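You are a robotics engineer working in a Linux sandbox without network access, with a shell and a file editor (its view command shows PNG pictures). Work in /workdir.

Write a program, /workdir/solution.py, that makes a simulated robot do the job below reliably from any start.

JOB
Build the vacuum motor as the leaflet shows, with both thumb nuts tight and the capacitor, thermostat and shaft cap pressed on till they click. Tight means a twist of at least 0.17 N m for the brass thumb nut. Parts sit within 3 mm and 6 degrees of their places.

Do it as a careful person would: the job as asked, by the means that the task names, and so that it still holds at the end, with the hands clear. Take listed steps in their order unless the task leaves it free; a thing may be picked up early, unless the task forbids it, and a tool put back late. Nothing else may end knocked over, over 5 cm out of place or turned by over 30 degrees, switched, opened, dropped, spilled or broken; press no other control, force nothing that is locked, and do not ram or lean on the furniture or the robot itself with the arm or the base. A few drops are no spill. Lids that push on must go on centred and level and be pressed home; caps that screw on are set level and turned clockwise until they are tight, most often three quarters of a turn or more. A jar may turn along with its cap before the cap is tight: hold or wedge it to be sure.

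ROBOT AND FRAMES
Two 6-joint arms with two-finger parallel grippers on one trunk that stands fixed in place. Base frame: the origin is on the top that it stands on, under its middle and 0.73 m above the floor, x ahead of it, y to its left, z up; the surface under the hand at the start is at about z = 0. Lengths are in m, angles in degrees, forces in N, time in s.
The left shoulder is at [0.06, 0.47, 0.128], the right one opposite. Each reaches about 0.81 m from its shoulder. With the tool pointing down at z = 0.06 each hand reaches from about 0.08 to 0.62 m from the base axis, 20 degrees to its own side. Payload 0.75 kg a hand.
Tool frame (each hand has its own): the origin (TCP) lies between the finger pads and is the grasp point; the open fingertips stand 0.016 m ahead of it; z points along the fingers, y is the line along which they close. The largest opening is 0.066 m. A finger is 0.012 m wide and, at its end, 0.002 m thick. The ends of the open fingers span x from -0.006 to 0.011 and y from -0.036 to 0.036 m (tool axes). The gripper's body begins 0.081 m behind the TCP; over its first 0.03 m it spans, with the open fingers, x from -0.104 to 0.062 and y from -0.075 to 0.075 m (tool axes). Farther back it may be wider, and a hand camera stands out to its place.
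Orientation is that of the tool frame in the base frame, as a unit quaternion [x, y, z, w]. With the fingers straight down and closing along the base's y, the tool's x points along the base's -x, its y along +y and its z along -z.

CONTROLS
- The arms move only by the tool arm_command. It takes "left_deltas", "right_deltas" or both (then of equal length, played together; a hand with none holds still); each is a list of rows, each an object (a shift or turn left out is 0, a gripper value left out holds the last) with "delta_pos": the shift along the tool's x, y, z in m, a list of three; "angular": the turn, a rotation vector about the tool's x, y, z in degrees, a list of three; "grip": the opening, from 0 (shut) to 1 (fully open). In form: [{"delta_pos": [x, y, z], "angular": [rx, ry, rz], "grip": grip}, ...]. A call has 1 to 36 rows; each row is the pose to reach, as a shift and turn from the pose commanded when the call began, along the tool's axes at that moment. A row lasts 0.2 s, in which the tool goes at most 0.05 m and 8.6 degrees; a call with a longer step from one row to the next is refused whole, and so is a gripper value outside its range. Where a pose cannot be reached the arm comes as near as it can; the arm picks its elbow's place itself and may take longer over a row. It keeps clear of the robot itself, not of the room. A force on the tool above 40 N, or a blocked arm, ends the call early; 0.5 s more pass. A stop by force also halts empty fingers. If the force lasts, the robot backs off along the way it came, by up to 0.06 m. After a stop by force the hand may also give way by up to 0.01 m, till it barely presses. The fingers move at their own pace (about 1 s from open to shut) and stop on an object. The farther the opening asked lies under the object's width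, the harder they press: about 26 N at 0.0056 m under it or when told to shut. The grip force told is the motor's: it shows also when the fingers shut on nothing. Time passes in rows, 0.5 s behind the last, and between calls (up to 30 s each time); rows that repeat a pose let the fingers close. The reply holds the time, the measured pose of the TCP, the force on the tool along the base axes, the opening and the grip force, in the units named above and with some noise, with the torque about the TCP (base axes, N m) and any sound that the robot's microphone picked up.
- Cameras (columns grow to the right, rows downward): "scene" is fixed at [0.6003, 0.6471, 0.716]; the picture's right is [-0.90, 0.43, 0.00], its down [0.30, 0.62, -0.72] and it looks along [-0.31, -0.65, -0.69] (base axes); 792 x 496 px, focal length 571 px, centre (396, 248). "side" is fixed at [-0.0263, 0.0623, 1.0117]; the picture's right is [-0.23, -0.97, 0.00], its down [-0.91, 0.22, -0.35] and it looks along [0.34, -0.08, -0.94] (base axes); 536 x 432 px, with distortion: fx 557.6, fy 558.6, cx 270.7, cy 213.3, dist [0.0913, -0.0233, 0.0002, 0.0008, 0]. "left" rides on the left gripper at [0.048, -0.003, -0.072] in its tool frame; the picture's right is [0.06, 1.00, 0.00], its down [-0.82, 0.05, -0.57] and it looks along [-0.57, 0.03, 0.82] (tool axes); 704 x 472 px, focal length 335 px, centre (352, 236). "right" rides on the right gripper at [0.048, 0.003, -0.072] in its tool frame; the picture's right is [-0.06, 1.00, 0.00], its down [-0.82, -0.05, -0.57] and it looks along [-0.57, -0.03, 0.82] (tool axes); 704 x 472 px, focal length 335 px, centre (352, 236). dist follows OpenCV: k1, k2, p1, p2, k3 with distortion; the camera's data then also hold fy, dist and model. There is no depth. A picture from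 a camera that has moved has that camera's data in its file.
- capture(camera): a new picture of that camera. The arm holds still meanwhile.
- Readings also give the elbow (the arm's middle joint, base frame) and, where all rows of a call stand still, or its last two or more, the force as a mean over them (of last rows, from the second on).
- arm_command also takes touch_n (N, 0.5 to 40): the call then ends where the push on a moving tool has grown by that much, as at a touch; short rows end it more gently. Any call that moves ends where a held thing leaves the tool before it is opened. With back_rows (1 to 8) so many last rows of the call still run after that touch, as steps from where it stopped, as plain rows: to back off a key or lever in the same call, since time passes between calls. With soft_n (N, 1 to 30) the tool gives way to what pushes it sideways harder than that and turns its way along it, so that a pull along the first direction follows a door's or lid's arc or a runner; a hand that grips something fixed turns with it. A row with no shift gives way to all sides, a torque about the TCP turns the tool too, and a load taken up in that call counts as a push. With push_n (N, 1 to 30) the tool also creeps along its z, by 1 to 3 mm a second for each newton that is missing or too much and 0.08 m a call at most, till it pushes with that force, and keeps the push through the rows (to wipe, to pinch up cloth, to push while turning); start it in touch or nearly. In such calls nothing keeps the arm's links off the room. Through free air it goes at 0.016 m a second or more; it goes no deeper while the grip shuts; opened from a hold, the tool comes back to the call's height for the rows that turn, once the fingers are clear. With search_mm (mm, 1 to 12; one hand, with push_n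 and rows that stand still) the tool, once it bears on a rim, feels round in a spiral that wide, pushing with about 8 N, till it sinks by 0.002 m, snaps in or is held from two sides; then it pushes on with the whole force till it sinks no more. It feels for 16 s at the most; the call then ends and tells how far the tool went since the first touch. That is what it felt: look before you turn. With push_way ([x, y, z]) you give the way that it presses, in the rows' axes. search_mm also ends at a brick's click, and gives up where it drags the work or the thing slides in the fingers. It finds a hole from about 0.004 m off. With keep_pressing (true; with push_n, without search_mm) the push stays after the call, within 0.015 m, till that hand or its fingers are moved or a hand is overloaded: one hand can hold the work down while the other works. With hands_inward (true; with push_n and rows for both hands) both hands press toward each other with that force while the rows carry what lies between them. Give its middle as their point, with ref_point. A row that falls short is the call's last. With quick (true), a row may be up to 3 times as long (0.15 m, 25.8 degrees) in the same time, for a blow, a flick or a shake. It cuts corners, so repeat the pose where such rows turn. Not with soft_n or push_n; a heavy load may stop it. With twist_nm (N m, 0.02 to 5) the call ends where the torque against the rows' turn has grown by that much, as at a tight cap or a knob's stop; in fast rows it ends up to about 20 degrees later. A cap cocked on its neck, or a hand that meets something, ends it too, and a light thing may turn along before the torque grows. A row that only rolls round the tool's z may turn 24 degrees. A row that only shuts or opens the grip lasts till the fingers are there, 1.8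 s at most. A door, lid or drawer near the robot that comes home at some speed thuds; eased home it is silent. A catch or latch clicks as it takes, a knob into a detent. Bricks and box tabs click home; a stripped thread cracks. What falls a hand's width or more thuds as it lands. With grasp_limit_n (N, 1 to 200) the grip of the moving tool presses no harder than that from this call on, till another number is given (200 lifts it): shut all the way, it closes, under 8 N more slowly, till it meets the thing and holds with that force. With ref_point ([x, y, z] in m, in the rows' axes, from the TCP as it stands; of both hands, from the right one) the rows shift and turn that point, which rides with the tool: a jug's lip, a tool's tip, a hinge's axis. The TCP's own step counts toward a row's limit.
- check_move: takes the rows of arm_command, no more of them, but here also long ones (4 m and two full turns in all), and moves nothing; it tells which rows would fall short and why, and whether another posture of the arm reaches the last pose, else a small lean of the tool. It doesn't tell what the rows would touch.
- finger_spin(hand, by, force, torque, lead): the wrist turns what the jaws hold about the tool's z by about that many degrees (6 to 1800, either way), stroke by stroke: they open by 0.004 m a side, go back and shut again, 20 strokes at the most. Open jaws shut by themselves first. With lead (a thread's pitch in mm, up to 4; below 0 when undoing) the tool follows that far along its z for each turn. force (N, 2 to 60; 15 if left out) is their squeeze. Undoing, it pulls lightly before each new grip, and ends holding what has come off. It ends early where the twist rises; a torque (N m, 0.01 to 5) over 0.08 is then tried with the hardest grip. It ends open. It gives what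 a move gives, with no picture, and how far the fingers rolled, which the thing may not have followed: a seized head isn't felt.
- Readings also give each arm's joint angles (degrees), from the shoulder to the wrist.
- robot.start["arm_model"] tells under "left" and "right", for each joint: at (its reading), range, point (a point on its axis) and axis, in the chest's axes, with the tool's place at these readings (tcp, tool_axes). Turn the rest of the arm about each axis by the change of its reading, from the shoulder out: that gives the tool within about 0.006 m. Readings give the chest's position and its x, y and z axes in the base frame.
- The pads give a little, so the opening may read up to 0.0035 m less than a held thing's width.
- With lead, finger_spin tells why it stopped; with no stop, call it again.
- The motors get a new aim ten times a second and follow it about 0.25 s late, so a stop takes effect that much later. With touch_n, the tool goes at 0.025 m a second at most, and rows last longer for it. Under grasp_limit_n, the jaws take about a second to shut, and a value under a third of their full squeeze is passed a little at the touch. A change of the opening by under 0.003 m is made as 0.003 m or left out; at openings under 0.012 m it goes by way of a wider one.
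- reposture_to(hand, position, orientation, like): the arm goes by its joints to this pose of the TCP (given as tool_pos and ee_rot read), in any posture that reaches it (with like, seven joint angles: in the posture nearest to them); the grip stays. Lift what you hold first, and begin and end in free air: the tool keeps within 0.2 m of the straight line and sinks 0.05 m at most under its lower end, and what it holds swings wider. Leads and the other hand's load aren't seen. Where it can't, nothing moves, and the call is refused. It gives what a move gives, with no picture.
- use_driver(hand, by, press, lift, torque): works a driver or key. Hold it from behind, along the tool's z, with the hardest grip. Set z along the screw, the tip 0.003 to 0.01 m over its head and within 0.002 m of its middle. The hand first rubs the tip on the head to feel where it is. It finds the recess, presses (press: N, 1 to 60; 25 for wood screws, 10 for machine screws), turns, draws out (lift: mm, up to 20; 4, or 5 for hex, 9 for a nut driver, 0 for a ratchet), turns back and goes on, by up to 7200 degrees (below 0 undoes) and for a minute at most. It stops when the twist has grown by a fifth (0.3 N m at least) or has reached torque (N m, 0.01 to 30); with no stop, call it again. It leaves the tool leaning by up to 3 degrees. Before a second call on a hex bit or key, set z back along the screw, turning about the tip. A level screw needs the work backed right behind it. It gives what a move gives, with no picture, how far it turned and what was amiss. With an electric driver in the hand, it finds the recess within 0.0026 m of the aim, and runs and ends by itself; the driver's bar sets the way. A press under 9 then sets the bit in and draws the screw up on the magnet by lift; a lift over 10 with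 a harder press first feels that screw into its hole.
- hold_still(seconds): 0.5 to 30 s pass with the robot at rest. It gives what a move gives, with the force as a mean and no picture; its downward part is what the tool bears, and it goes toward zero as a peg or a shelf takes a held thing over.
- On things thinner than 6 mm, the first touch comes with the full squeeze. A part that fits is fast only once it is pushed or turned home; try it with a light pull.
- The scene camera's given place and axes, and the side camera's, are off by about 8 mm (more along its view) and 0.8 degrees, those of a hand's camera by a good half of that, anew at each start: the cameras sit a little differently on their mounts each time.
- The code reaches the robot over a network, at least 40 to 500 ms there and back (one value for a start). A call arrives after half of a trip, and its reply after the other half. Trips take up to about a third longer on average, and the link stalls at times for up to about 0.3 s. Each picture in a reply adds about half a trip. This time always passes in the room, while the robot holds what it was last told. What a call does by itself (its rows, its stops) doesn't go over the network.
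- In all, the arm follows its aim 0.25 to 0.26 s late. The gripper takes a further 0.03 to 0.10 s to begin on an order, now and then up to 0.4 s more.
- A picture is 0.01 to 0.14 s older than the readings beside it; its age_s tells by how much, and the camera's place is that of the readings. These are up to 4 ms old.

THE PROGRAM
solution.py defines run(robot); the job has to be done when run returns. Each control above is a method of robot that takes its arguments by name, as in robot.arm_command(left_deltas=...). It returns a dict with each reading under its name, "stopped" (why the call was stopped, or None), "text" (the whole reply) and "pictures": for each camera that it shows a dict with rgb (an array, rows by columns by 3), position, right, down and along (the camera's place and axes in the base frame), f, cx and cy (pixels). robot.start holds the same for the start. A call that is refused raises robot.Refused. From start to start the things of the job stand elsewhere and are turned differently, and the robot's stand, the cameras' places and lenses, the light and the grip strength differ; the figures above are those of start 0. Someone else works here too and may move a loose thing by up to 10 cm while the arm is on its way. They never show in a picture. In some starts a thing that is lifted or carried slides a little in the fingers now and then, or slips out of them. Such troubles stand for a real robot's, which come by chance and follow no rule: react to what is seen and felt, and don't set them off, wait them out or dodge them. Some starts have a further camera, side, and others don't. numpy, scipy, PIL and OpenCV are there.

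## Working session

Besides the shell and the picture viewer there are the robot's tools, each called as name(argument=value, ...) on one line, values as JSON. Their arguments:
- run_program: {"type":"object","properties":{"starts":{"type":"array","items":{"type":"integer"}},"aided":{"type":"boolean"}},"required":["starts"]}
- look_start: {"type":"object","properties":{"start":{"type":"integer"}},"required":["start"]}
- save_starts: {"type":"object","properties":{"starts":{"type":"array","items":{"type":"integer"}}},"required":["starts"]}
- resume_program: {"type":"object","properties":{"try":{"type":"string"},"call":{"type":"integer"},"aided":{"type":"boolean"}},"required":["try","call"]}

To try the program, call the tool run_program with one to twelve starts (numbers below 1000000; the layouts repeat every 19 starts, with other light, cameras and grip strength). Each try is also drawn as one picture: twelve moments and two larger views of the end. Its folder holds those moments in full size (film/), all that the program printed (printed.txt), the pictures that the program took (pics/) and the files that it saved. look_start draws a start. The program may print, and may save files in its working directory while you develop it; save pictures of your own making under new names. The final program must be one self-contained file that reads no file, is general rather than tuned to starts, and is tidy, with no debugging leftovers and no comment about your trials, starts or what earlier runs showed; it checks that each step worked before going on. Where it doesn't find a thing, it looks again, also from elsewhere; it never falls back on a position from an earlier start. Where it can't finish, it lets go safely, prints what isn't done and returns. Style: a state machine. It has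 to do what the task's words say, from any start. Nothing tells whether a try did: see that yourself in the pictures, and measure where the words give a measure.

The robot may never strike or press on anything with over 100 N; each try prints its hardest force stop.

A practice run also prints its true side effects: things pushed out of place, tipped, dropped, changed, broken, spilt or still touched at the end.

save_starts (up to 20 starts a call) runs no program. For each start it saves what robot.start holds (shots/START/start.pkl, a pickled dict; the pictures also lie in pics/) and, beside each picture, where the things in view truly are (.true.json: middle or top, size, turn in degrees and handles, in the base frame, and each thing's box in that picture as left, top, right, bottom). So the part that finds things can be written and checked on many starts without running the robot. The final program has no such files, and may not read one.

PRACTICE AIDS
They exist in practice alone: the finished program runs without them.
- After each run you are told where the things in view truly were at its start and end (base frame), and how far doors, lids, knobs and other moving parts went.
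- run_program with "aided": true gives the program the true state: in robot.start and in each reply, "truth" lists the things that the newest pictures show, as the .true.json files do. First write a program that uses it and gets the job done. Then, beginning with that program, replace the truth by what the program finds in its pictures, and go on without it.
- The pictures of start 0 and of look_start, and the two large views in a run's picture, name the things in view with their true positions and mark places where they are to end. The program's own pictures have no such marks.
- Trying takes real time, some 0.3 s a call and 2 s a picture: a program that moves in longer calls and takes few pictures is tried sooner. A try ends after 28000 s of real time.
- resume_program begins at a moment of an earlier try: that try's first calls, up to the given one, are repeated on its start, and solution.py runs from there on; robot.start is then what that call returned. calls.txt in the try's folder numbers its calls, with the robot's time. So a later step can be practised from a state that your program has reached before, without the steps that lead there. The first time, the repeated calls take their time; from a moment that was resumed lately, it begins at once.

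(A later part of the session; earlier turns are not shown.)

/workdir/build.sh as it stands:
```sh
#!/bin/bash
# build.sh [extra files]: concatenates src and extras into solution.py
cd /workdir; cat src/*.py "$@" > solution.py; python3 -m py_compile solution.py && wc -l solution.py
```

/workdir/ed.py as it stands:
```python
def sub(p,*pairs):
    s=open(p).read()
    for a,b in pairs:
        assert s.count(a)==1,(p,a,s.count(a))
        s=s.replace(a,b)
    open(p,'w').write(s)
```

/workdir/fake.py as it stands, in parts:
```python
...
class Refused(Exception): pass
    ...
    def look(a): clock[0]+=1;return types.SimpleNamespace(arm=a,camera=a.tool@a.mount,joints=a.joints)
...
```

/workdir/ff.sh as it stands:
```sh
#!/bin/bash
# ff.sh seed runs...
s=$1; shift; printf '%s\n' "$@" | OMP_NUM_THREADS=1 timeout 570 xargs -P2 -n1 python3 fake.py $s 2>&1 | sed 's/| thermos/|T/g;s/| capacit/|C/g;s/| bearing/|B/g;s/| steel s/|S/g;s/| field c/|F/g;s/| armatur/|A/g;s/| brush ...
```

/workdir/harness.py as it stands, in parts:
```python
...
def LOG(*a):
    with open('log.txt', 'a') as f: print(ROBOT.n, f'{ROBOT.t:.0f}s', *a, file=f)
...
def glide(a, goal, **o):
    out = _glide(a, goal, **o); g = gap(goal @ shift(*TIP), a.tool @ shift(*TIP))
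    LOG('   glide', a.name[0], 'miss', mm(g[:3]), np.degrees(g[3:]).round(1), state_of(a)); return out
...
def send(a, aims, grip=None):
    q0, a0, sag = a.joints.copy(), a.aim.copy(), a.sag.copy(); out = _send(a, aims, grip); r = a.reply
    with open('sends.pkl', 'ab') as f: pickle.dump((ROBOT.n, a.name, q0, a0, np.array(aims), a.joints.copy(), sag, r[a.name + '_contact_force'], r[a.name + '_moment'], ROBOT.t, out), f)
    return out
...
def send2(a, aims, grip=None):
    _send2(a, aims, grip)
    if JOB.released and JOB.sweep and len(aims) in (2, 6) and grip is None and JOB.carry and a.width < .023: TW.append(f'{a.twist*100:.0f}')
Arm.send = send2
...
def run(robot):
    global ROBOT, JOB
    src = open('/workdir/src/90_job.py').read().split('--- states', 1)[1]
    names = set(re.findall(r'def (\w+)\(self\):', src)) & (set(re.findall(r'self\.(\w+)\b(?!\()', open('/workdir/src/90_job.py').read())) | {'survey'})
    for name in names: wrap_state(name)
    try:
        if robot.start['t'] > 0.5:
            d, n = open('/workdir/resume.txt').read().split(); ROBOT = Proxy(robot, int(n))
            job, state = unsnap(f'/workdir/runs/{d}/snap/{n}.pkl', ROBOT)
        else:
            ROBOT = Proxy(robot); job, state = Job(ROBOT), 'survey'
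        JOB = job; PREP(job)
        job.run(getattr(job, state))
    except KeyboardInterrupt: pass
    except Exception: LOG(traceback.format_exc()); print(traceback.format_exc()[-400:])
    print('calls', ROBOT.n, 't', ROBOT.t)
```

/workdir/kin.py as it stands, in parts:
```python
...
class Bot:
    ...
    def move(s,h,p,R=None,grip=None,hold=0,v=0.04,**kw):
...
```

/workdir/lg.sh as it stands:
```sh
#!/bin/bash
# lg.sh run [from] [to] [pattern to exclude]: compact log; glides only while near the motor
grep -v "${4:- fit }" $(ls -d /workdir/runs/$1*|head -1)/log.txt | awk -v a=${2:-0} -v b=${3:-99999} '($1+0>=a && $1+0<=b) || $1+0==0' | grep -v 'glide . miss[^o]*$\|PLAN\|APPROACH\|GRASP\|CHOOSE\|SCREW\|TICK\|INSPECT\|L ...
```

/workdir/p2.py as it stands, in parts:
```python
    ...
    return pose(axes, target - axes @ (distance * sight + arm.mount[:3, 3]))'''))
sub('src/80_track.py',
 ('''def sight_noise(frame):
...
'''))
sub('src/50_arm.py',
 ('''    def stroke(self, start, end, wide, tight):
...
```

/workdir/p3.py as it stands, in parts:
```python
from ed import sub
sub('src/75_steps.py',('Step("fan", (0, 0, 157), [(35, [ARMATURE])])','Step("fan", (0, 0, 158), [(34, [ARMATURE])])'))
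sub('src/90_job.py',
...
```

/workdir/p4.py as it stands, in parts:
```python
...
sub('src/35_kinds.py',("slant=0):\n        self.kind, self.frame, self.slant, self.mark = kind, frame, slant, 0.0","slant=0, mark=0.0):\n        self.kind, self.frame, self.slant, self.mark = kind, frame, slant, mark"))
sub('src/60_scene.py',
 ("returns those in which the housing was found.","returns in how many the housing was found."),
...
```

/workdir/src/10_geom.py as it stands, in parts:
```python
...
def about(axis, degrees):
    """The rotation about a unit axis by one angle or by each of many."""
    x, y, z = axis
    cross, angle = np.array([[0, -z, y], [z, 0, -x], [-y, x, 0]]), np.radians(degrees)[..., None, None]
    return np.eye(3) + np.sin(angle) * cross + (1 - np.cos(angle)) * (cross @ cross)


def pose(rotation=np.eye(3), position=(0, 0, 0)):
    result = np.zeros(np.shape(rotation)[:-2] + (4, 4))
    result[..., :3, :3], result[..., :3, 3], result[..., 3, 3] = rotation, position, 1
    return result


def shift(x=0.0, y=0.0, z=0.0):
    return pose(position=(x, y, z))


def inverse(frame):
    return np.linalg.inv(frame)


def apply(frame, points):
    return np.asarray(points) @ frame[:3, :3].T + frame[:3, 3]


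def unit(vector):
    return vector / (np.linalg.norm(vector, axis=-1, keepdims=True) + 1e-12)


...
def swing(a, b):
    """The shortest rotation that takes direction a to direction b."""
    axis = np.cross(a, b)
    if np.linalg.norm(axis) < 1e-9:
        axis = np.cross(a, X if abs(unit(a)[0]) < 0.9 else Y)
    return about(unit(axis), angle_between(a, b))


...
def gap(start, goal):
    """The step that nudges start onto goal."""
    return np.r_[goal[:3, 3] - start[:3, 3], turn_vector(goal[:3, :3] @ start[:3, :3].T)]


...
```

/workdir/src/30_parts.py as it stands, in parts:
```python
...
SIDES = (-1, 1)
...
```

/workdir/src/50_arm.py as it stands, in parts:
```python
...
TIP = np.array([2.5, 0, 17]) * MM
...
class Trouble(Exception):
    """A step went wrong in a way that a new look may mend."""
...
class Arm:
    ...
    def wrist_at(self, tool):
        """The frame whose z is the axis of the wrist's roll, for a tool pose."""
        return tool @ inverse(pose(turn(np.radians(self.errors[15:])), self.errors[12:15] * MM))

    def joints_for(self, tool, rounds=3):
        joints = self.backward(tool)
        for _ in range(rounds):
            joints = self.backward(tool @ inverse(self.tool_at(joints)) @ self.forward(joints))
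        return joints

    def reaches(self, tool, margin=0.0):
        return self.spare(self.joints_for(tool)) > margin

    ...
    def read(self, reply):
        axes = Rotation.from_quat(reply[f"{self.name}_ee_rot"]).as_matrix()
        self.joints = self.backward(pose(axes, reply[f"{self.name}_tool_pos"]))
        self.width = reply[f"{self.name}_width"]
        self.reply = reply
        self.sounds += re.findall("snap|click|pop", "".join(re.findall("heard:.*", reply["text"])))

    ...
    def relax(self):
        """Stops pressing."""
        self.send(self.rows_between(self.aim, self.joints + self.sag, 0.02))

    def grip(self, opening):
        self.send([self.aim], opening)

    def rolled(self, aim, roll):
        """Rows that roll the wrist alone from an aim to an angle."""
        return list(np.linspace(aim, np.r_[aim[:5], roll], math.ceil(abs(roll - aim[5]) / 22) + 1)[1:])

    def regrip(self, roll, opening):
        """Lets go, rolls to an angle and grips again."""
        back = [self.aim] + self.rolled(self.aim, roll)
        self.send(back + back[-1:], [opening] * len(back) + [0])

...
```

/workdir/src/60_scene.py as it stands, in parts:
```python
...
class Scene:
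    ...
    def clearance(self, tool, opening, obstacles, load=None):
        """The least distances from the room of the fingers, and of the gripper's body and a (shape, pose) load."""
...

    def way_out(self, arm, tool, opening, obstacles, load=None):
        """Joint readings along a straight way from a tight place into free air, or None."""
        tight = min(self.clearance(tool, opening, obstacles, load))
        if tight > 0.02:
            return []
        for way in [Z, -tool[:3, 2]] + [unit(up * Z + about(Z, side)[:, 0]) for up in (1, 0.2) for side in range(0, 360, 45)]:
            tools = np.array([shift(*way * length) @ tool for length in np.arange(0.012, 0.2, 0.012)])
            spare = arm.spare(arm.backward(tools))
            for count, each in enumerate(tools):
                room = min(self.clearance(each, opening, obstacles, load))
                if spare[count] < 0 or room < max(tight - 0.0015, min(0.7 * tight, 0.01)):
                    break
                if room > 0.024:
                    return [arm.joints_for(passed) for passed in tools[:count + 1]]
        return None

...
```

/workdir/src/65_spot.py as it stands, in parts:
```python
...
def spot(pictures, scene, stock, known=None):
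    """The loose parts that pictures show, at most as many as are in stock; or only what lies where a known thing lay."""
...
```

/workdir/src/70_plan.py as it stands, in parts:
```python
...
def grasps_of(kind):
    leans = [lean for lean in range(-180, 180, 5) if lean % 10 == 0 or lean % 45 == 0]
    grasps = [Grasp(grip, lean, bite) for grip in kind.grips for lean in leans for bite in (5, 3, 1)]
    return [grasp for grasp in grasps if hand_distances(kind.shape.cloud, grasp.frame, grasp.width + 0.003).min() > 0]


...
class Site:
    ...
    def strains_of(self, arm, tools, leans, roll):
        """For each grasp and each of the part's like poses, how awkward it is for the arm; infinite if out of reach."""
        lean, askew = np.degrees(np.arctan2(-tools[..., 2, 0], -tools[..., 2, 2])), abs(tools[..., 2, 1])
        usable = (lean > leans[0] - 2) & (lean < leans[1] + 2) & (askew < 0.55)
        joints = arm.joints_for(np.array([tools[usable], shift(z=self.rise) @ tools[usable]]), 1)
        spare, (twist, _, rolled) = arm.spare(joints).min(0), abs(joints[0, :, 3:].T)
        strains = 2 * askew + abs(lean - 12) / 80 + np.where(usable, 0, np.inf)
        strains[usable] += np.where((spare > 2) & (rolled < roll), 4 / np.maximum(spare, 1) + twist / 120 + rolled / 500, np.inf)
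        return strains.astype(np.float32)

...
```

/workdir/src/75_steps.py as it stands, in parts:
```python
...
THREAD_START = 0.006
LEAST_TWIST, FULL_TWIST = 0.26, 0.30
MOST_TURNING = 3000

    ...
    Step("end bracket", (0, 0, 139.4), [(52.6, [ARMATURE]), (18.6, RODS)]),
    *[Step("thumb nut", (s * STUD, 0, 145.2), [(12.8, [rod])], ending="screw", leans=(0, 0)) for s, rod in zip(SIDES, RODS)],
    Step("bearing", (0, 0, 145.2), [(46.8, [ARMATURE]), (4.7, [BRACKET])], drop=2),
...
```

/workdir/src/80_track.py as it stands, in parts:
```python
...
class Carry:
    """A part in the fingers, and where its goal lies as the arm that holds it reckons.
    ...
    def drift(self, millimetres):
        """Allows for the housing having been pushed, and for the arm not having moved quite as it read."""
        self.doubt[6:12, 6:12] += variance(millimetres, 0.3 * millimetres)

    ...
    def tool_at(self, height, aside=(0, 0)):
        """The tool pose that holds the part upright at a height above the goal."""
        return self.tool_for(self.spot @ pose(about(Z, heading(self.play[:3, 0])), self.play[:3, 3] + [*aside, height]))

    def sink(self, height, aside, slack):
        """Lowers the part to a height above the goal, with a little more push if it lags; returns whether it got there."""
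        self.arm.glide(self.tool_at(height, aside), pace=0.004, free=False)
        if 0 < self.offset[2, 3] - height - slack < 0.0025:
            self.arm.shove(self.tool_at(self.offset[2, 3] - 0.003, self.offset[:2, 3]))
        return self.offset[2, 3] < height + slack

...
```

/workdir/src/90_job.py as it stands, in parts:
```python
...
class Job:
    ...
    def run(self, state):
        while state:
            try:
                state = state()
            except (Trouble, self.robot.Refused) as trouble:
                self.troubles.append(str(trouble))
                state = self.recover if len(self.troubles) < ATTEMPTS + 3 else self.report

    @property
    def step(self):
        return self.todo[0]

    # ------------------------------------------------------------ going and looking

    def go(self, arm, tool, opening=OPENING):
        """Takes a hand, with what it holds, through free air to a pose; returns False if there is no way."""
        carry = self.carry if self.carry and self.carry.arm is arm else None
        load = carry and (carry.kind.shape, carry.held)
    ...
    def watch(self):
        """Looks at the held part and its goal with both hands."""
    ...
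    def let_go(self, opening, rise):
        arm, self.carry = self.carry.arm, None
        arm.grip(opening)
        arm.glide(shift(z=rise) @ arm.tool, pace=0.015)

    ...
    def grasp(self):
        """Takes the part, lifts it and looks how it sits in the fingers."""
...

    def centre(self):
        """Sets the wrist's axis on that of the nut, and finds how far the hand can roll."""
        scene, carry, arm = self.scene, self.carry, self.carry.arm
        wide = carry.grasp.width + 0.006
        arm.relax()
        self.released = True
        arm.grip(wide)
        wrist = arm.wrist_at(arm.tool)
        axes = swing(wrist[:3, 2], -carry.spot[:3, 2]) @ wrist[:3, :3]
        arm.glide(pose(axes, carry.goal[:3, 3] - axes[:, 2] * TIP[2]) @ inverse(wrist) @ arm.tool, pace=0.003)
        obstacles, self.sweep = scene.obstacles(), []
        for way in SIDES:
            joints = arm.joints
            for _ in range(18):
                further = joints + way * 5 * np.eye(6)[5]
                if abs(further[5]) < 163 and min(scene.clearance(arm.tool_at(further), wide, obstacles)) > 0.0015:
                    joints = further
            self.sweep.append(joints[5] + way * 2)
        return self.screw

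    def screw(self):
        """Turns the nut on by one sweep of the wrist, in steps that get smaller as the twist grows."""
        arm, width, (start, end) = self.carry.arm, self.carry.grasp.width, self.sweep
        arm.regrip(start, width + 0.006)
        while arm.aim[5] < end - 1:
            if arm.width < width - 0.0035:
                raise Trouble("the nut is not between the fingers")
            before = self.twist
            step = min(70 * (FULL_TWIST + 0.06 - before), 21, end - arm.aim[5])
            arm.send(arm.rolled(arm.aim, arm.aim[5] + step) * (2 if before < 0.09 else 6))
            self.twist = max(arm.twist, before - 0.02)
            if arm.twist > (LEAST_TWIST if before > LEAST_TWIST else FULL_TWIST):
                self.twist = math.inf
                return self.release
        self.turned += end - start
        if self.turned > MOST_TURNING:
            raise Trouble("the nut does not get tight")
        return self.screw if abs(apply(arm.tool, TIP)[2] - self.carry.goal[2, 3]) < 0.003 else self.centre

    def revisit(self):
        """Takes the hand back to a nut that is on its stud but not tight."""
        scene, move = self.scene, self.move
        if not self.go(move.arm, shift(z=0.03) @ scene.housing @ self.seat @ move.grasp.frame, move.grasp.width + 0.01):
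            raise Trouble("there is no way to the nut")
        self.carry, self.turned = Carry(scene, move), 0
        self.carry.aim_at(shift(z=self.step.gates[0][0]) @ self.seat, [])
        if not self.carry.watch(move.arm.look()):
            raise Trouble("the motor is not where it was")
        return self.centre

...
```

```bash
cd /workdir && cp -r src src_bak_036 && cat > /tmp/e1.py <<'EOF'
from ed import sub
import re
s=open('src/90_job.py').read()
a=s.index('    def centre(self):');b=s.index('    def revisit(self):')
s=s[:a]+'''    def centre(self):
        """Sets the open hand round the nut, with the wrist's axis on that of the stud."""
        carry, arm = self.carry, self.carry.arm
        arm.relax()
        self.released = True
        arm.grip(carry.grasp.width + ELBOWROOM)
        for _ in range(4):
            carry.drift(1)
            if not carry.watch(arm.look()):
                raise Trouble("the motor is not where it was")
            tool = carry.coaxial()
            miss = gap(arm.tool @ shift(*TIP), tool @ shift(*TIP))
            if (abs(miss) < np.r_[0.001, 0.001, 0.002, [0.02] * 3]).all():
                break
            arm.glide(tool, pace=0.003)
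            arm.relax()
        self.sweep = self.scene.sweep(arm, tool, carry.grasp.width + ELBOWROOM)
        if np.ptp(self.sweep) < 20:
            raise Trouble("there is no room to turn the nut")
        return self.screw

    def screw(self):
        """Turns the nut on by some sweeps of the wrist; towards the end in steps that get smaller as the twist grows."""
        arm, width, (start, end) = self.carry.arm, self.carry.grasp.width, self.sweep
        for _ in range(3):
            arm.regrip(start, width + ELBOWROOM)
            while arm.aim[5] < end - 1:
                if arm.width < width - 0.0035:
                    raise Trouble("the nut is not between the fingers")
                before, step = self.twist, end - arm.aim[5]
                if self.turned > FREE_TURNING or before > SNUG_TWIST:
                    step = min(70 * (FULL_TWIST + 0.06 - before), 21, step)
                rows = arm.rolled(arm.aim, arm.aim[5] + step)
                arm.send(rows + rows[-1:] * (1 if before < SNUG_TWIST else 5))
                self.twist, self.turned = max(arm.twist, before - 0.02), self.turned + step
                if before > SNUG_TWIST and arm.twist > (LEAST_TWIST if before > LEAST_TWIST else FULL_TWIST):
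                    self.twist = math.inf
                    return self.release
        if self.turned > MOST_TURNING:
            raise Trouble("the nut does not get tight")
        return self.centre

'''+s[b:]
open('src/90_job.py','w').write(s)
sub('src/90_job.py',('self.carry, self.turned = Carry(scene, move), 0','self.carry, self.turned = Carry(scene, move), min(self.turned, FREE_TURNING + 1)'),
('''        if not self.carry.watch(move.arm.look()):
            raise Trouble("the motor is not where it was")
        return self.centre''','''        return self.centre'''))
sub('src/75_steps.py',('''LEAST_TWIST, FULL_TWIST = 0.26, 0.30
MOST_TURNING = 3000''','''ELBOWROOM = 0.006
SNUG_TWIST, LEAST_TWIST, FULL_TWIST = 0.09, 0.26, 0.30
FREE_TURNING, MOST_TURNING = 1500, 3600'''),('leans=(0, 0)','leans=(0, 10)'))
sub('src/70_plan.py',('abs(lean - 12) / 80','abs(lean - leans[1] / 5) / 80'),('if lean % 10 == 0 or lean % 45 == 0]','if lean % 10 == 0 or abs(lean) in (5, 45, 135)]'))
sub('src/80_track.py',('''    def sink(self''','''    def coaxial(self):
        """The tool pose with the fingertips at the goal and the wrist's axis upright, or as nearly so as the arm reaches."""
        arm, goal = self.arm, self.goal[:3, 3]
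        wrist, outward = arm.wrist_at(arm.tool), unit((goal - arm.shoulder) * [1, 1, 0])
        for lean in np.radians(np.arange(0, 10, 0.5)):
            axes = swing(wrist[:3, 2], unit(lean * outward - self.spot[:3, 2])) @ wrist[:3, :3]
            tool = pose(axes, goal - axes[:, 2] * TIP[2]) @ inverse(wrist) @ arm.tool
            if arm.reaches(tool, -3):
                break
        return tool

    def sink(self'''))
sub('src/60_scene.py',('''    def way_out(self''','''    def sweep(self, arm, tool, opening):
        """The least and the greatest angle to which the wrist can roll from a pose."""
        obstacles, joints, ends = self.obstacles(), arm.joints_for(tool), []
        for way in SIDES:
            for further in joints + way * np.outer(range(0, 90, 3), np.eye(6)[5]):
                if abs(further[5]) > 163 or min(self.clearance(arm.tool_at(further), opening, obstacles)) < 0.0015:
                    break
            ends.append(further[5] - way)
        return ends

    def way_out(self'''))
EOF
python3 /tmp/e1.py && sed -i 's/w = inverse(self.carry.goal) @ a.wrist_at(a.tool) @ shift(z=TIP\[2\]); LOG(f.   stroke/w = inverse(self.carry.goal) @ a.wrist_at(a.tool) @ shift(z=TIP[2]); LOG(f'"'"'   stroke sw{np.ptp(self.sweep):.0f}/' harness.py && sed -i 's/if JOB.released and JOB.sweep and len(aims) in (2, 6) and grip is None/if JOB.released and JOB.sweep and len(aims) > 1 and grip is None/' harness.py && cat > exp.py <<'EOF'
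def PREP(job):
    for k,v in dict(pictures=[],twist=0,turned=0).items(): vars(job).setdefault(k,v)
def STOP(job,name):
    if name=='release':
        a=job.carry.arm
        # break-away test
        a.relax();a.send([a.aim]*3);LOG('rest tw',round(a.twist,3))
        for k in range(14):
            a.send(a.rolled(a.aim,a.aim[5]-2)*4);LOG('undo',k,f'roll {a.joints[5]:.1f} aim {a.aim[5]:.1f} tw {a.twist:.3f}')
        return True
EOF
./build.sh harness.py exp.py && echo "029_start2 630" > resume.txt; grep -n "stroke" harness.py; ./ff.sh 1 033_start14 033_start15 033_start16 033_start2
```

```text
2432 solution.py
81:            a = self.carry.arm; w = inverse(self.carry.goal) @ a.wrist_at(a.tool) @ shift(z=TIP[2]); LOG(f'   stroke sw{np.ptp(self.sweep):.0f} {self.turned:.0f} tips{mm(w[:3,3])} w{a.width*1e3:.1f} tw', *TW); TW.clear()
033_start14 1 cpu28 sim1160 |T l50 r10* |C r-50 r10* |B r30* |S l30* |S l30* |F l5* |A l100 l40* |P l10* |b r30* |b r10 l5* |n l30* |n r10* |E r20* |N l10* sweep118 |N r10* sweep118 [release! the way is out of reach] sweep118 [release! the way is out of reach] sweep118 [release! the way is out of reach] sweep118 [release! the way is out of reach] sweep118 [release! the way is out of reach]
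033_start15 1 cpu31 sim1141 |T l-90 l-30* |C l50 l-100 l-30* |B r30* |S l20* |S l30* |F l10* |A l100 l45* |P l40* |b r20* |b r10* r10* |n r10* |n r20* |E r10 RRT4:0s l20* RRT3:0s |N r10* sweep97 [release! the way is out of reach] sweep97 [release! the way is out of reach] sweep97 [release! the way is out of reach] sweep97 [release! the way is out of reach] sweep97 [release! the way is out of reach]
033_start2 1 cpu38 sim1037 |T l45 l10* |C l90 <plan 7s> l-45 l10* |B l-30* |S l30* |S l30* |F l5* |A r45* |P l10* |b l5* |b l40* |n l30* |n r20* |E l10* |N l10* sweep118 |N r10 l10* sweep85 |B r30* |f l40* |c l30*
033_start16 1 cpu45 sim1143 |T l50 l10* |C l-120 l-45 l10* |B r40* |S l30* |S l30* |F l5* |A l40* |P l10* |b r10 l10* |b r20* |n l10* RRT3:0s |n r20* |E r50* |N r10 l10* RRT4:1s <bring 6s> sweep91 [release! the way is out of reach] sweep91 [release! the way is out of reach] sweep91 [release! the way is out of reach] sweep91 [release! the way is out of reach] sweep91 [release! the way is out of reach]
```

```bash
cd /workdir && cat > /tmp/e2.py <<'EOF'
from ed import sub
sub('src/70_plan.py',('abs(lean - leans[1] / 5) / 80','abs(lean - leans[1] / 5) / (10 + 1.2 * leans[1])'))
sub('src/80_track.py',('''        arm, goal = self.arm, self.goal[:3, 3]
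        wrist, outward = arm.wrist_at(arm.tool), unit((goal - arm.shoulder) * [1, 1, 0])
        for lean in np.radians(np.arange(0, 10, 0.5)):
            axes = swing(wrist[:3, 2], unit(lean * outward - self.spot[:3, 2])) @ wrist[:3, :3]
            tool = pose(axes, goal - axes[:, 2] * TIP[2]) @ inverse(wrist) @ arm.tool
            if arm.reaches(tool, -3):
                break
        return tool
''','''        wrist = self.arm.wrist_at(self.arm.tool)
        axes = swing(wrist[:3, 2], -self.spot[:3, 2]) @ wrist[:3, :3]
        return self.arm.within_reach(pose(axes, self.goal[:3, 3] - axes[:, 2] * TIP[2]) @ inverse(wrist) @ self.arm.tool)
'''))
sub('src/50_arm.py',('''    @property
    def tool(self):''','''    def within_reach(self, tool):
        """The pose, leant about the fingertips if the arm does not reach it as it is."""
        tip = apply(tool, TIP)
        axis = unit(np.cross(tip - self.shoulder, Z))
        leant = (shift(*tip) @ pose(about(axis, way * lean)) @ shift(*-tip) @ tool for lean in np.arange(0, 15, 0.5) for way in SIDES)
        return next((each for each in leant if self.reaches(each, -3)), tool)

    @property
    def tool(self):'''))
sub('src/90_job.py',('arm.glide(shift(z=rise) @ arm.tool, pace=0.015)','arm.glide(arm.within_reach(shift(z=rise) @ arm.tool), pace=0.015)'))
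EOF
python3 /tmp/e2.py; grep -n "def about" -A12 src/10_geom.py; ./build.sh harness.py exp.py;  ./ff.sh 1 033_start14 033_start15 033_start16 033_start2
```

```text
31:def about(axis, degrees):
32-    """The rotation about a unit axis by one angle or by each of many."""
33-    x, y, z = axis
34-    cross, angle = np.array([[0, -z, y], [z, 0, -x], [-y, x, 0]]), np.radians(degrees)[..., None, None]
35-    return np.eye(3) + np.sin(angle) * cross + (1 - np.cos(angle)) * (cross @ cross)
36-
37-
38-def pose(rotation=np.eye(3), position=(0, 0, 0)):
39-    result = np.zeros(np.shape(rotation)[:-2] + (4, 4))
40-    result[..., :3, :3], result[..., :3, 3], result[..., 3, 3] = rotation, position, 1
41-    return result
42-
43-
2434 solution.py
033_start14 1 cpu31 sim1039 |T l50 r10* |C r-50 r10* |B r30* |S l30* |S l30* |F l5* |A l100 l40* |P l10* |b r30* |b r10 l10* |n l30* |n r10* |E r20* |N l5* sweep118 |N r10* sweep118 |B r20* |f r20* |c r20*
033_start15 1 cpu46 sim1121 |T l-90 l-30* |C l50 l-100 l-30* |B r30* |S l20* |S l30* |F l10* |A l100 l45* |P l40* |b r20* |b r10* r10* |n r10* |n r20* |E r10 RRT4:1s l20* RRT3:0s |N r10* sweep97 |N r140 r50 RRT4:1s l5* sweep115 |B r20* |f r20* |c r10*
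033_start2 1 cpu36 sim1037 |T l45 l10* |C l90 <plan 7s> l-45 l10* |B l-30* |S l30* |S l30* |F l5* |A r45* |P l10* |b l5* |b l40* |n l30* |n r20* |E l10* |N l5* sweep118 |N r10 l5* sweep85 |B r30* |f l40* |c l30*
033_start16 1 cpu51 sim1116 |T l50 l10* |C l-120 l-45 l10* |B r40* |S l30* |S l30* |F l5* |A l40* |P l10* |b r10 l10* |b r20* |n l10* RRT3:0s <bring 6s> |n r20* |E r50* |N r10 l10* RRT4:1s <bring 7s> sweep91 |N r10 l5* sweep94 |B l-30* |f r30* |c r30*
```

resume_program(try="029_start2", call=630)

```text
start 2: the program ran to its end; ended at 2504 s after 606 calls; force stops 0; side effects: none; picture: runs/037_start2/film.png
truly, at the start (base frame, m): motor housing middle [0.318, 0.085, 0.092], turned -90.0 degrees; ball bearing middle [0.28, 0.214, 0.018], turned -18.0 degrees; ball bearing middle [0.374, -0.283, 0.018], turned 163.0 degrees; long steel spacer middle [0.175, 0.339, 0.016], turned -57.0 degrees; short nylon spacer middle [0.258, -0.179, 0.022], turned 114.0 degrees; long steel spacer middle [0.233, 0.31, 0.028], turned 87.0 degrees; short nylon spacer middle [0.398, -0.225, 0.022], turned 7.0 degrees; field coil middle [0.365, 0.412, 0.03], turned -96.0 degrees; armature middle [0.359, -0.046, 0.031], turned -71.0 degrees; brush plate middle [0.458, 0.3, 0.029], turned -90.0 degrees; carbon brush middle [0.345, 0.279, 0.021], turned -30.0 degrees; carbon brush middle [0.428, -0.134, 0.021], turned -139.0 degrees; end bracket middle [0.471, 0.138, 0.019], turned -107.0 degrees; cooling fan middle [0.331, -0.159, 0.024], turned 30.0 degrees; brass thumb nut middle [0.225, -0.065, 0.023], turned -51.0 degrees; brass thumb nut middle [0.484, -0.182, 0.023], turned 90.0 degrees
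truly, at the end (base frame, m): motor housing middle [0.319, 0.085, 0.092], turned -91.0 degrees; ball bearing middle [0.319, 0.085, 0.062], turned 162.0 degrees; ball bearing middle [0.375, -0.283, 0.018], turned 163.0 degrees; long steel spacer middle [0.319, 0.047, 0.072], turned 51.0 degrees; long steel spacer middle [0.32, 0.123, 0.072], turned 75.0 degrees; short nylon spacer middle [0.318, 0.047, 0.142], turned 44.0 degrees; field coil middle [0.318, 0.086, 0.099], turned -91.0 degrees; armature middle [0.319, 0.085, 0.124], turned 136.0 degrees; brush plate middle [0.319, 0.086, 0.127], turned -90.0 degrees; carbon brush middle [0.287, 0.086, 0.142], turned 89.0 degrees; carbon brush middle [0.351, 0.086, 0.142], turned -91.0 degrees; end bracket middle [0.319, 0.084, 0.159], turned -91.0 degrees; cooling fan middle [0.332, -0.159, 0.024], turned 30.0 degrees; brass thumb nut middle [0.319, 0.123, 0.169], turned -59.0 degrees; brass thumb nut middle [0.318, 0.047, 0.17], turned 144.0 degrees; red shaft cap middle [0.225, -0.195, 0.02], turned -19.0 degrees
TROUBLE 668 thumb nut centre there is no room to turn the nut
TROUBLE 775 thumb nut centre there is no room to turn the nut
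TROUBLE 873 thumb nut centre there is no room to turn the nut
TROUBLE 984 thumb nut centre there is no room to turn the nut
TROUBLE 1118 thumb nut centre there is no room to turn the nut
TROUBLE 1231 thumb nut centre there is no room to turn the nut
Stopped, since there is no room to turn the nut. Not fitted: thumb nut, bearing, fan, shaft cap.
calls 1236 t 2503.4
```

```bash
cd /workdir && ./lg.sh 037 630 680; ./lg.sh 037 760 780
```

```text
630 0s CENTRE thumb nut cpu2 09:29 58MB
634 1394s off [-6.7 -0.6 -8.7] [-0.1 1.9 -0.3] F[9.3, -14.5, 3.3] w28.4 
654 1426s stroke sw94 2490 tips[-0.7 -0.9 2.4] w20.6 tw 4 5 1 10 2 2 -1 0 5 3 3 0 -1 1 3
654 1426s CENTRE thumb nut cpu3 09:30 89MB
658 1431s off [-0.7 5.5 -6.8] [1.6 1.2 -77.6] F[6.7, -12.4, 3.9] w27.6 
661 1435s off [-2.9 5.7 -7.9] [0.8 1.3 -77.6] F[3.5, -7.6, 1.7] w27.6 
664 1439s off [-1.9 5.7 -7.7] [1. 1.2 -77.4] F[2.9, -3.5, 1.6] w27.6 
667 1443s off [-2. 5.6 -10.1] [0.8 1.3 -77.3] F[6.4, -10.8, 3.7] w27.6 
668 1444s TROUBLE there is no room to turn the nut
668 1444s RECOVER thumb nut cpu6 09:31 114MB
674 1459s SEARCH thumb nut cpu6 09:31 114MB
772 1645s stroke sw88 1765 tips[-0.8 0.4 0.9] w20.8 tw 2 2 2 3 6 4 7 3 1 -1 4 5 6 4 1
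772 1645s CENTRE thumb nut cpu40 09:33 209MB
775 1647s TROUBLE there is no room to turn the nut
775 1647s RECOVER thumb nut cpu40 09:33 164MB
780 1659s SEARCH thumb nut cpu40 09:33 164MB
```

```bash
cd /workdir && cat > /tmp/e3.py <<'EOF'
from ed import sub
s=open('src/60_scene.py').read()
a=s.index('    def sweep(self');b=s.index('    def way_out(self')
s=s[:a]+'''    def sweep(self, arm, tool, opening):
        """The ends of the nearest range of angles through which the wrist can roll freely at a pose."""
        obstacles, joints, rolls = self.obstacles(), arm.joints_for(tool), np.arange(-162, 163, 3)
        free = [min(self.clearance(arm.tool_at(np.r_[joints[:5], roll]), opening, obstacles)) > 0.0015 for roll in rolls]
        ranges = [rolls[run] for run, in ndimage.find_objects(ndimage.label(free)[0])]
        nearest = min(ranges, key=lambda each: abs(each - joints[5]).min(), default=joints[5:])
        return np.clip([nearest[0] - 2, nearest[-1] + 2], joints[5] - 150, joints[5] + 150)

'''+s[b:]
open('src/60_scene.py','w').write(s)
sub('src/90_job.py',('np.r_[0.001, 0.001, 0.002, [0.02] * 3]','np.r_[0.0012, 0.0012, 0.003, [0.02] * 3]'))
EOF
python3 /tmp/e3.py; head -30 src/10_geom.py; sed -i 's/JOB.released and JOB.sweep and len/JOB.released and JOB.sweep is not None and len/' harness.py
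cat > exp.py <<'EOF'
def PREP(job):
    for k,v in dict(pictures=[],twist=0,turned=0).items(): vars(job).setdefault(k,v)
    job.turned=0
def STOP(job,name):
    if name=='release':
        a=job.carry.arm
        a.relax();a.send([a.aim]*3);LOG('rest tw',round(a.twist,3))
        for k in range(14):
            a.send(a.rolled(a.aim,a.aim[5]-3)*4);LOG('undo',k,f'roll {a.joints[5]:.1f} aim {a.aim[5]:.1f} tw {a.twist:.3f}')
        return True
    return name=='recover'
EOF
```

```text
import contextlib
import copy
import functools
import itertools
import math
import re

import cv2
import numpy as np
from scipy.optimize import linear_sum_assignment
from scipy.spatial import ConvexHull, cKDTree
from scipy.spatial.transform import Rotation

MM = 0.001
X, Y, Z = np.eye(3)


# ---------------------------------------------------------------- poses

def turn(vector):
    """Rotation matrix of a rotation vector in radians."""
    return cv2.Rodrigues(np.asarray(vector, float))[0]


def turn_vector(rotation):
    if rotation.trace() > 2.9999:
        return (rotation - rotation.T)[[2, 0, 1], [1, 2, 0]] / 2
    return cv2.Rodrigues(rotation)[0][:, 0]
```

```bash
cd /workdir && python3 - <<'EOF'
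from ed import sub
sub('src/60_scene.py',('return np.clip([nearest[0] - 2, nearest[-1] + 2], joints[5] - 150, joints[5] + 150)','return nearest[0] - 2, nearest[-1] + 2'))
sub('src/10_geom.py',('from scipy.optimize','from scipy import ndimage\nfrom scipy.optimize'))
EOF
./build.sh harness.py exp.py; ./ff.sh 1 033_start2
```

```text
2434 solution.py
033_start2 1 cpu31 sim1037 |T l45 l10* |C l90 l-45 l10* |B l-30* |S l30* |S l30* |F l5* |A r45* |P l10* |b l5* |b l40* |n l30* |n r20* |E l10* |N l5* sweep124 |N r10 l5* sweep85 |B r30* |f l40* |c l30*
```

resume_program(try="029_start2", call=630)

```text
start 2: the program ran to its end; ended at 1689 s after 175 calls; force stops 0; side effects: mo nut is still touched; picture: runs/038_start2/film.png
truly, at the start (base frame, m): motor housing middle [0.318, 0.085, 0.092], turned -90.0 degrees; ball bearing middle [0.28, 0.214, 0.018], turned -18.0 degrees; ball bearing middle [0.374, -0.283, 0.018], turned 163.0 degrees; long steel spacer middle [0.175, 0.339, 0.016], turned -57.0 degrees; short nylon spacer middle [0.258, -0.179, 0.022], turned 114.0 degrees; long steel spacer middle [0.233, 0.31, 0.028], turned 87.0 degrees; short nylon spacer middle [0.398, -0.225, 0.022], turned 7.0 degrees; field coil middle [0.365, 0.412, 0.03], turned -96.0 degrees; armature middle [0.359, -0.046, 0.031], turned -71.0 degrees; brush plate middle [0.458, 0.3, 0.029], turned -90.0 degrees; carbon brush middle [0.345, 0.279, 0.021], turned -30.0 degrees; carbon brush middle [0.428, -0.134, 0.021], turned -139.0 degrees; end bracket middle [0.471, 0.138, 0.019], turned -107.0 degrees; cooling fan middle [0.331, -0.159, 0.024], turned 30.0 degrees; brass thumb nut middle [0.225, -0.065, 0.023], turned -51.0 degrees; brass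 thumb nut middle [0.484, -0.182, 0.023], turned 90.0 degrees
truly, at the end (base frame, m): motor housing middle [0.318, 0.084, 0.092], turned -91.0 degrees; ball bearing middle [0.318, 0.084, 0.062], turned 163.0 degrees; ball bearing middle [0.375, -0.284, 0.018], turned 163.0 degrees; long steel spacer middle [0.318, 0.046, 0.072], turned 51.0 degrees; long steel spacer middle [0.319, 0.122, 0.072], turned 75.0 degrees; short nylon spacer middle [0.318, 0.046, 0.142], turned 45.0 degrees; field coil middle [0.318, 0.085, 0.099], turned -91.0 degrees; armature middle [0.319, 0.084, 0.124], turned 136.0 degrees; brush plate middle [0.318, 0.085, 0.127], turned -90.0 degrees; carbon brush middle [0.286, 0.085, 0.142], turned 89.0 degrees; carbon brush middle [0.351, 0.085, 0.142], turned -91.0 degrees; end bracket middle [0.318, 0.084, 0.159], turned -90.0 degrees; cooling fan middle [0.332, -0.16, 0.024], turned 30.0 degrees; brass thumb nut middle [0.319, 0.122, 0.169], turned -58.0 degrees; brass thumb nut middle [0.318, 0.046, 0.169], turned -178.0 degrees; red shaft cap middle [0.225, -0.195, 0.02], turned -19.0 degrees
calls 805 t 1688.8
```

```bash
cd /workdir && ./lg.sh 038 630 880
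```

```text
630 0s CENTRE thumb nut cpu2 09:50 58MB
634 1394s off [-5.7 -0.5 -8.7] [0. 1.5 -0.4] F[9.0, -14.3, 2.7] w28.4 
642 1412s stroke sw94 282 tips[-0.7 -0.6 2.2] w20.4 tw 2 2 2
642 1412s CENTRE thumb nut cpu3 09:50 90MB
646 1417s off [-2.7 5.2 -4.5] [1. 1.3 -76.6] F[5.2, -8.0, 3.9] w27.6 
649 1421s off [-1.9 5.6 -9.3] [1.1 1.2 -76.3] F[5.5, -11.3, 4.3] w27.6 
652 1425s off [-2.5 5.4 -6.9] [0.9 1.3 -76.3] F[1.7, -4.0, 1.3] w27.6 
655 1429s off [-1.4 5.9 -9.5] [1.2 1.1 -76.4] F[4.1, -8.2, 4.0] w27.6 
662 1445s stroke sw94 564 tips[-0.4 -1.1 -0.9] w20.4 tw 6 2 0
662 1445s CENTRE thumb nut cpu5 09:51 116MB
666 1450s off [-2. 5.6 -10.5] [1.2 1.6 -76.2] F[3.6, -6.1, 2.8] w28.4 
669 1454s off [-4.9 5.4 -8.9] [0.6 2.1 -76.2] F[-3.4, 5.7, -4.0] w28.4 
677 1472s stroke sw94 846 tips[-1. 0.5 0.6] w20.4 tw 1 4 4
677 1472s CENTRE thumb nut cpu7 09:51 117MB
686 1492s stroke sw94 1128 tips[-0.9 -0.1 -0.4] w20.6 tw 5 -2 5
686 1492s CENTRE thumb nut cpu8 09:52 117MB
690 1498s off [0.1 4.5 -13.6] [0.9 1.7 -75.7] F[8.1, -14.3, 5.6] w28.0 
693 1502s off [-1.6 6.6 -12.9] [0.6 1.7 -75.7] F[8.6, -16.3, 2.4] w27.6 
696 1506s off [-1.8 4.8 -10.9] [0.9 1.1 -75.9] F[4.9, -7.5, 0.5] w27.6 
699 1510s off [-3.7 5.1 -6.6] [0.7 1.5 -76.] F[-2.2, 2.5, -4.8] w27.6 
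706 1526s stroke sw94 1410 tips[-1.2 0.7 5.] w20.6 tw 1 4 2
706 1526s CENTRE thumb nut cpu10 09:53 117MB
710 1532s off [-1.1 6.1 -5.7] [1.4 1.1 -76.3] F[5.3, -10.7, 4.4] w27.6 
713 1536s off [-2.4 6. -10.1] [1.1 1.4 -76.3] F[7.9, -11.6, 4.4] w27.6 
716 1540s off [-2.1 6. -6.] [1.4 1.3 -76.3] F[-0.9, 3.3, -3.2] w27.6 
719 1543s off [-2.6 4.9 -7.7] [1. 1.3 -76.3] F[1.8, -3.5, 3.1] w27.6 
734 1570s stroke sw94 1692 tips[-0.4 -0.1 -0.6] w20.8 tw 0 2 3 3 5 1 3 4 2 1 5
734 1570s CENTRE thumb nut cpu12 09:54 117MB
755 1605s stroke sw97 1983 tips[-0.6 -0.4 -2.3] w20.4 tw 11 1 1 0 5 -0 0 3 5 2 0 2 -3 3 1
755 1605s CENTRE thumb nut cpu13 09:56 117MB
759 1610s off [-1.8 4.5 -14.] [0.4 1.8 -76.1] F[7.8, -13.4, 3.8] w27.6 
762 1614s off [-1.7 5. -12.6] [0.7 1.7 -76.3] F[4.1, -7.9, 0.6] w27.6 
765 1618s off [-1.1 5.5 -12.] [0.9 1.5 -76.8] F[9.7, -16.8, 3.2] w27.6 
768 1622s off [-1.7 5.2 -9.8] [1. 1.6 -76.8] F[8.5, -16.5, 3.1] w27.6 
789 1661s stroke sw100 2260 tips[-1.4 0.9 0.8] w20.4 tw 1 4 6 3 4 5 7 5 5 11 13 13 29 25 20 10 33
791 1664s rest tw -0.013
792 1666s undo 0 roll 50.3 aim 48.9 tw -0.151
793 1667s undo 1 roll 47.7 aim 45.9 tw -0.220
794 1669s undo 2 roll 44.7 aim 42.9 tw -0.281
795 1671s undo 3 roll 41.6 aim 39.9 tw -0.211
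796 1673s undo 4 roll 38.5 aim 36.9 tw -0.200
797 1674s undo 5 roll 35.4 aim 33.9 tw -0.169
798 1676s undo 6 roll 32.0 aim 30.9 tw -0.130
799 1678s undo 7 roll 29.1 aim 27.9 tw -0.146
800 1680s undo 8 roll 25.9 aim 24.9 tw -0.119
801 1682s undo 9 roll 22.8 aim 21.9 tw -0.049
802 1683s undo 10 roll 19.6 aim 18.9 tw -0.039
803 1685s undo 11 roll 16.6 aim 15.9 tw -0.171
804 1687s undo 12 roll 13.6 aim 12.9 tw -0.079
805 1689s undo 13 roll 10.5 aim 9.9 tw -0.058
805 1689s ABORT
```

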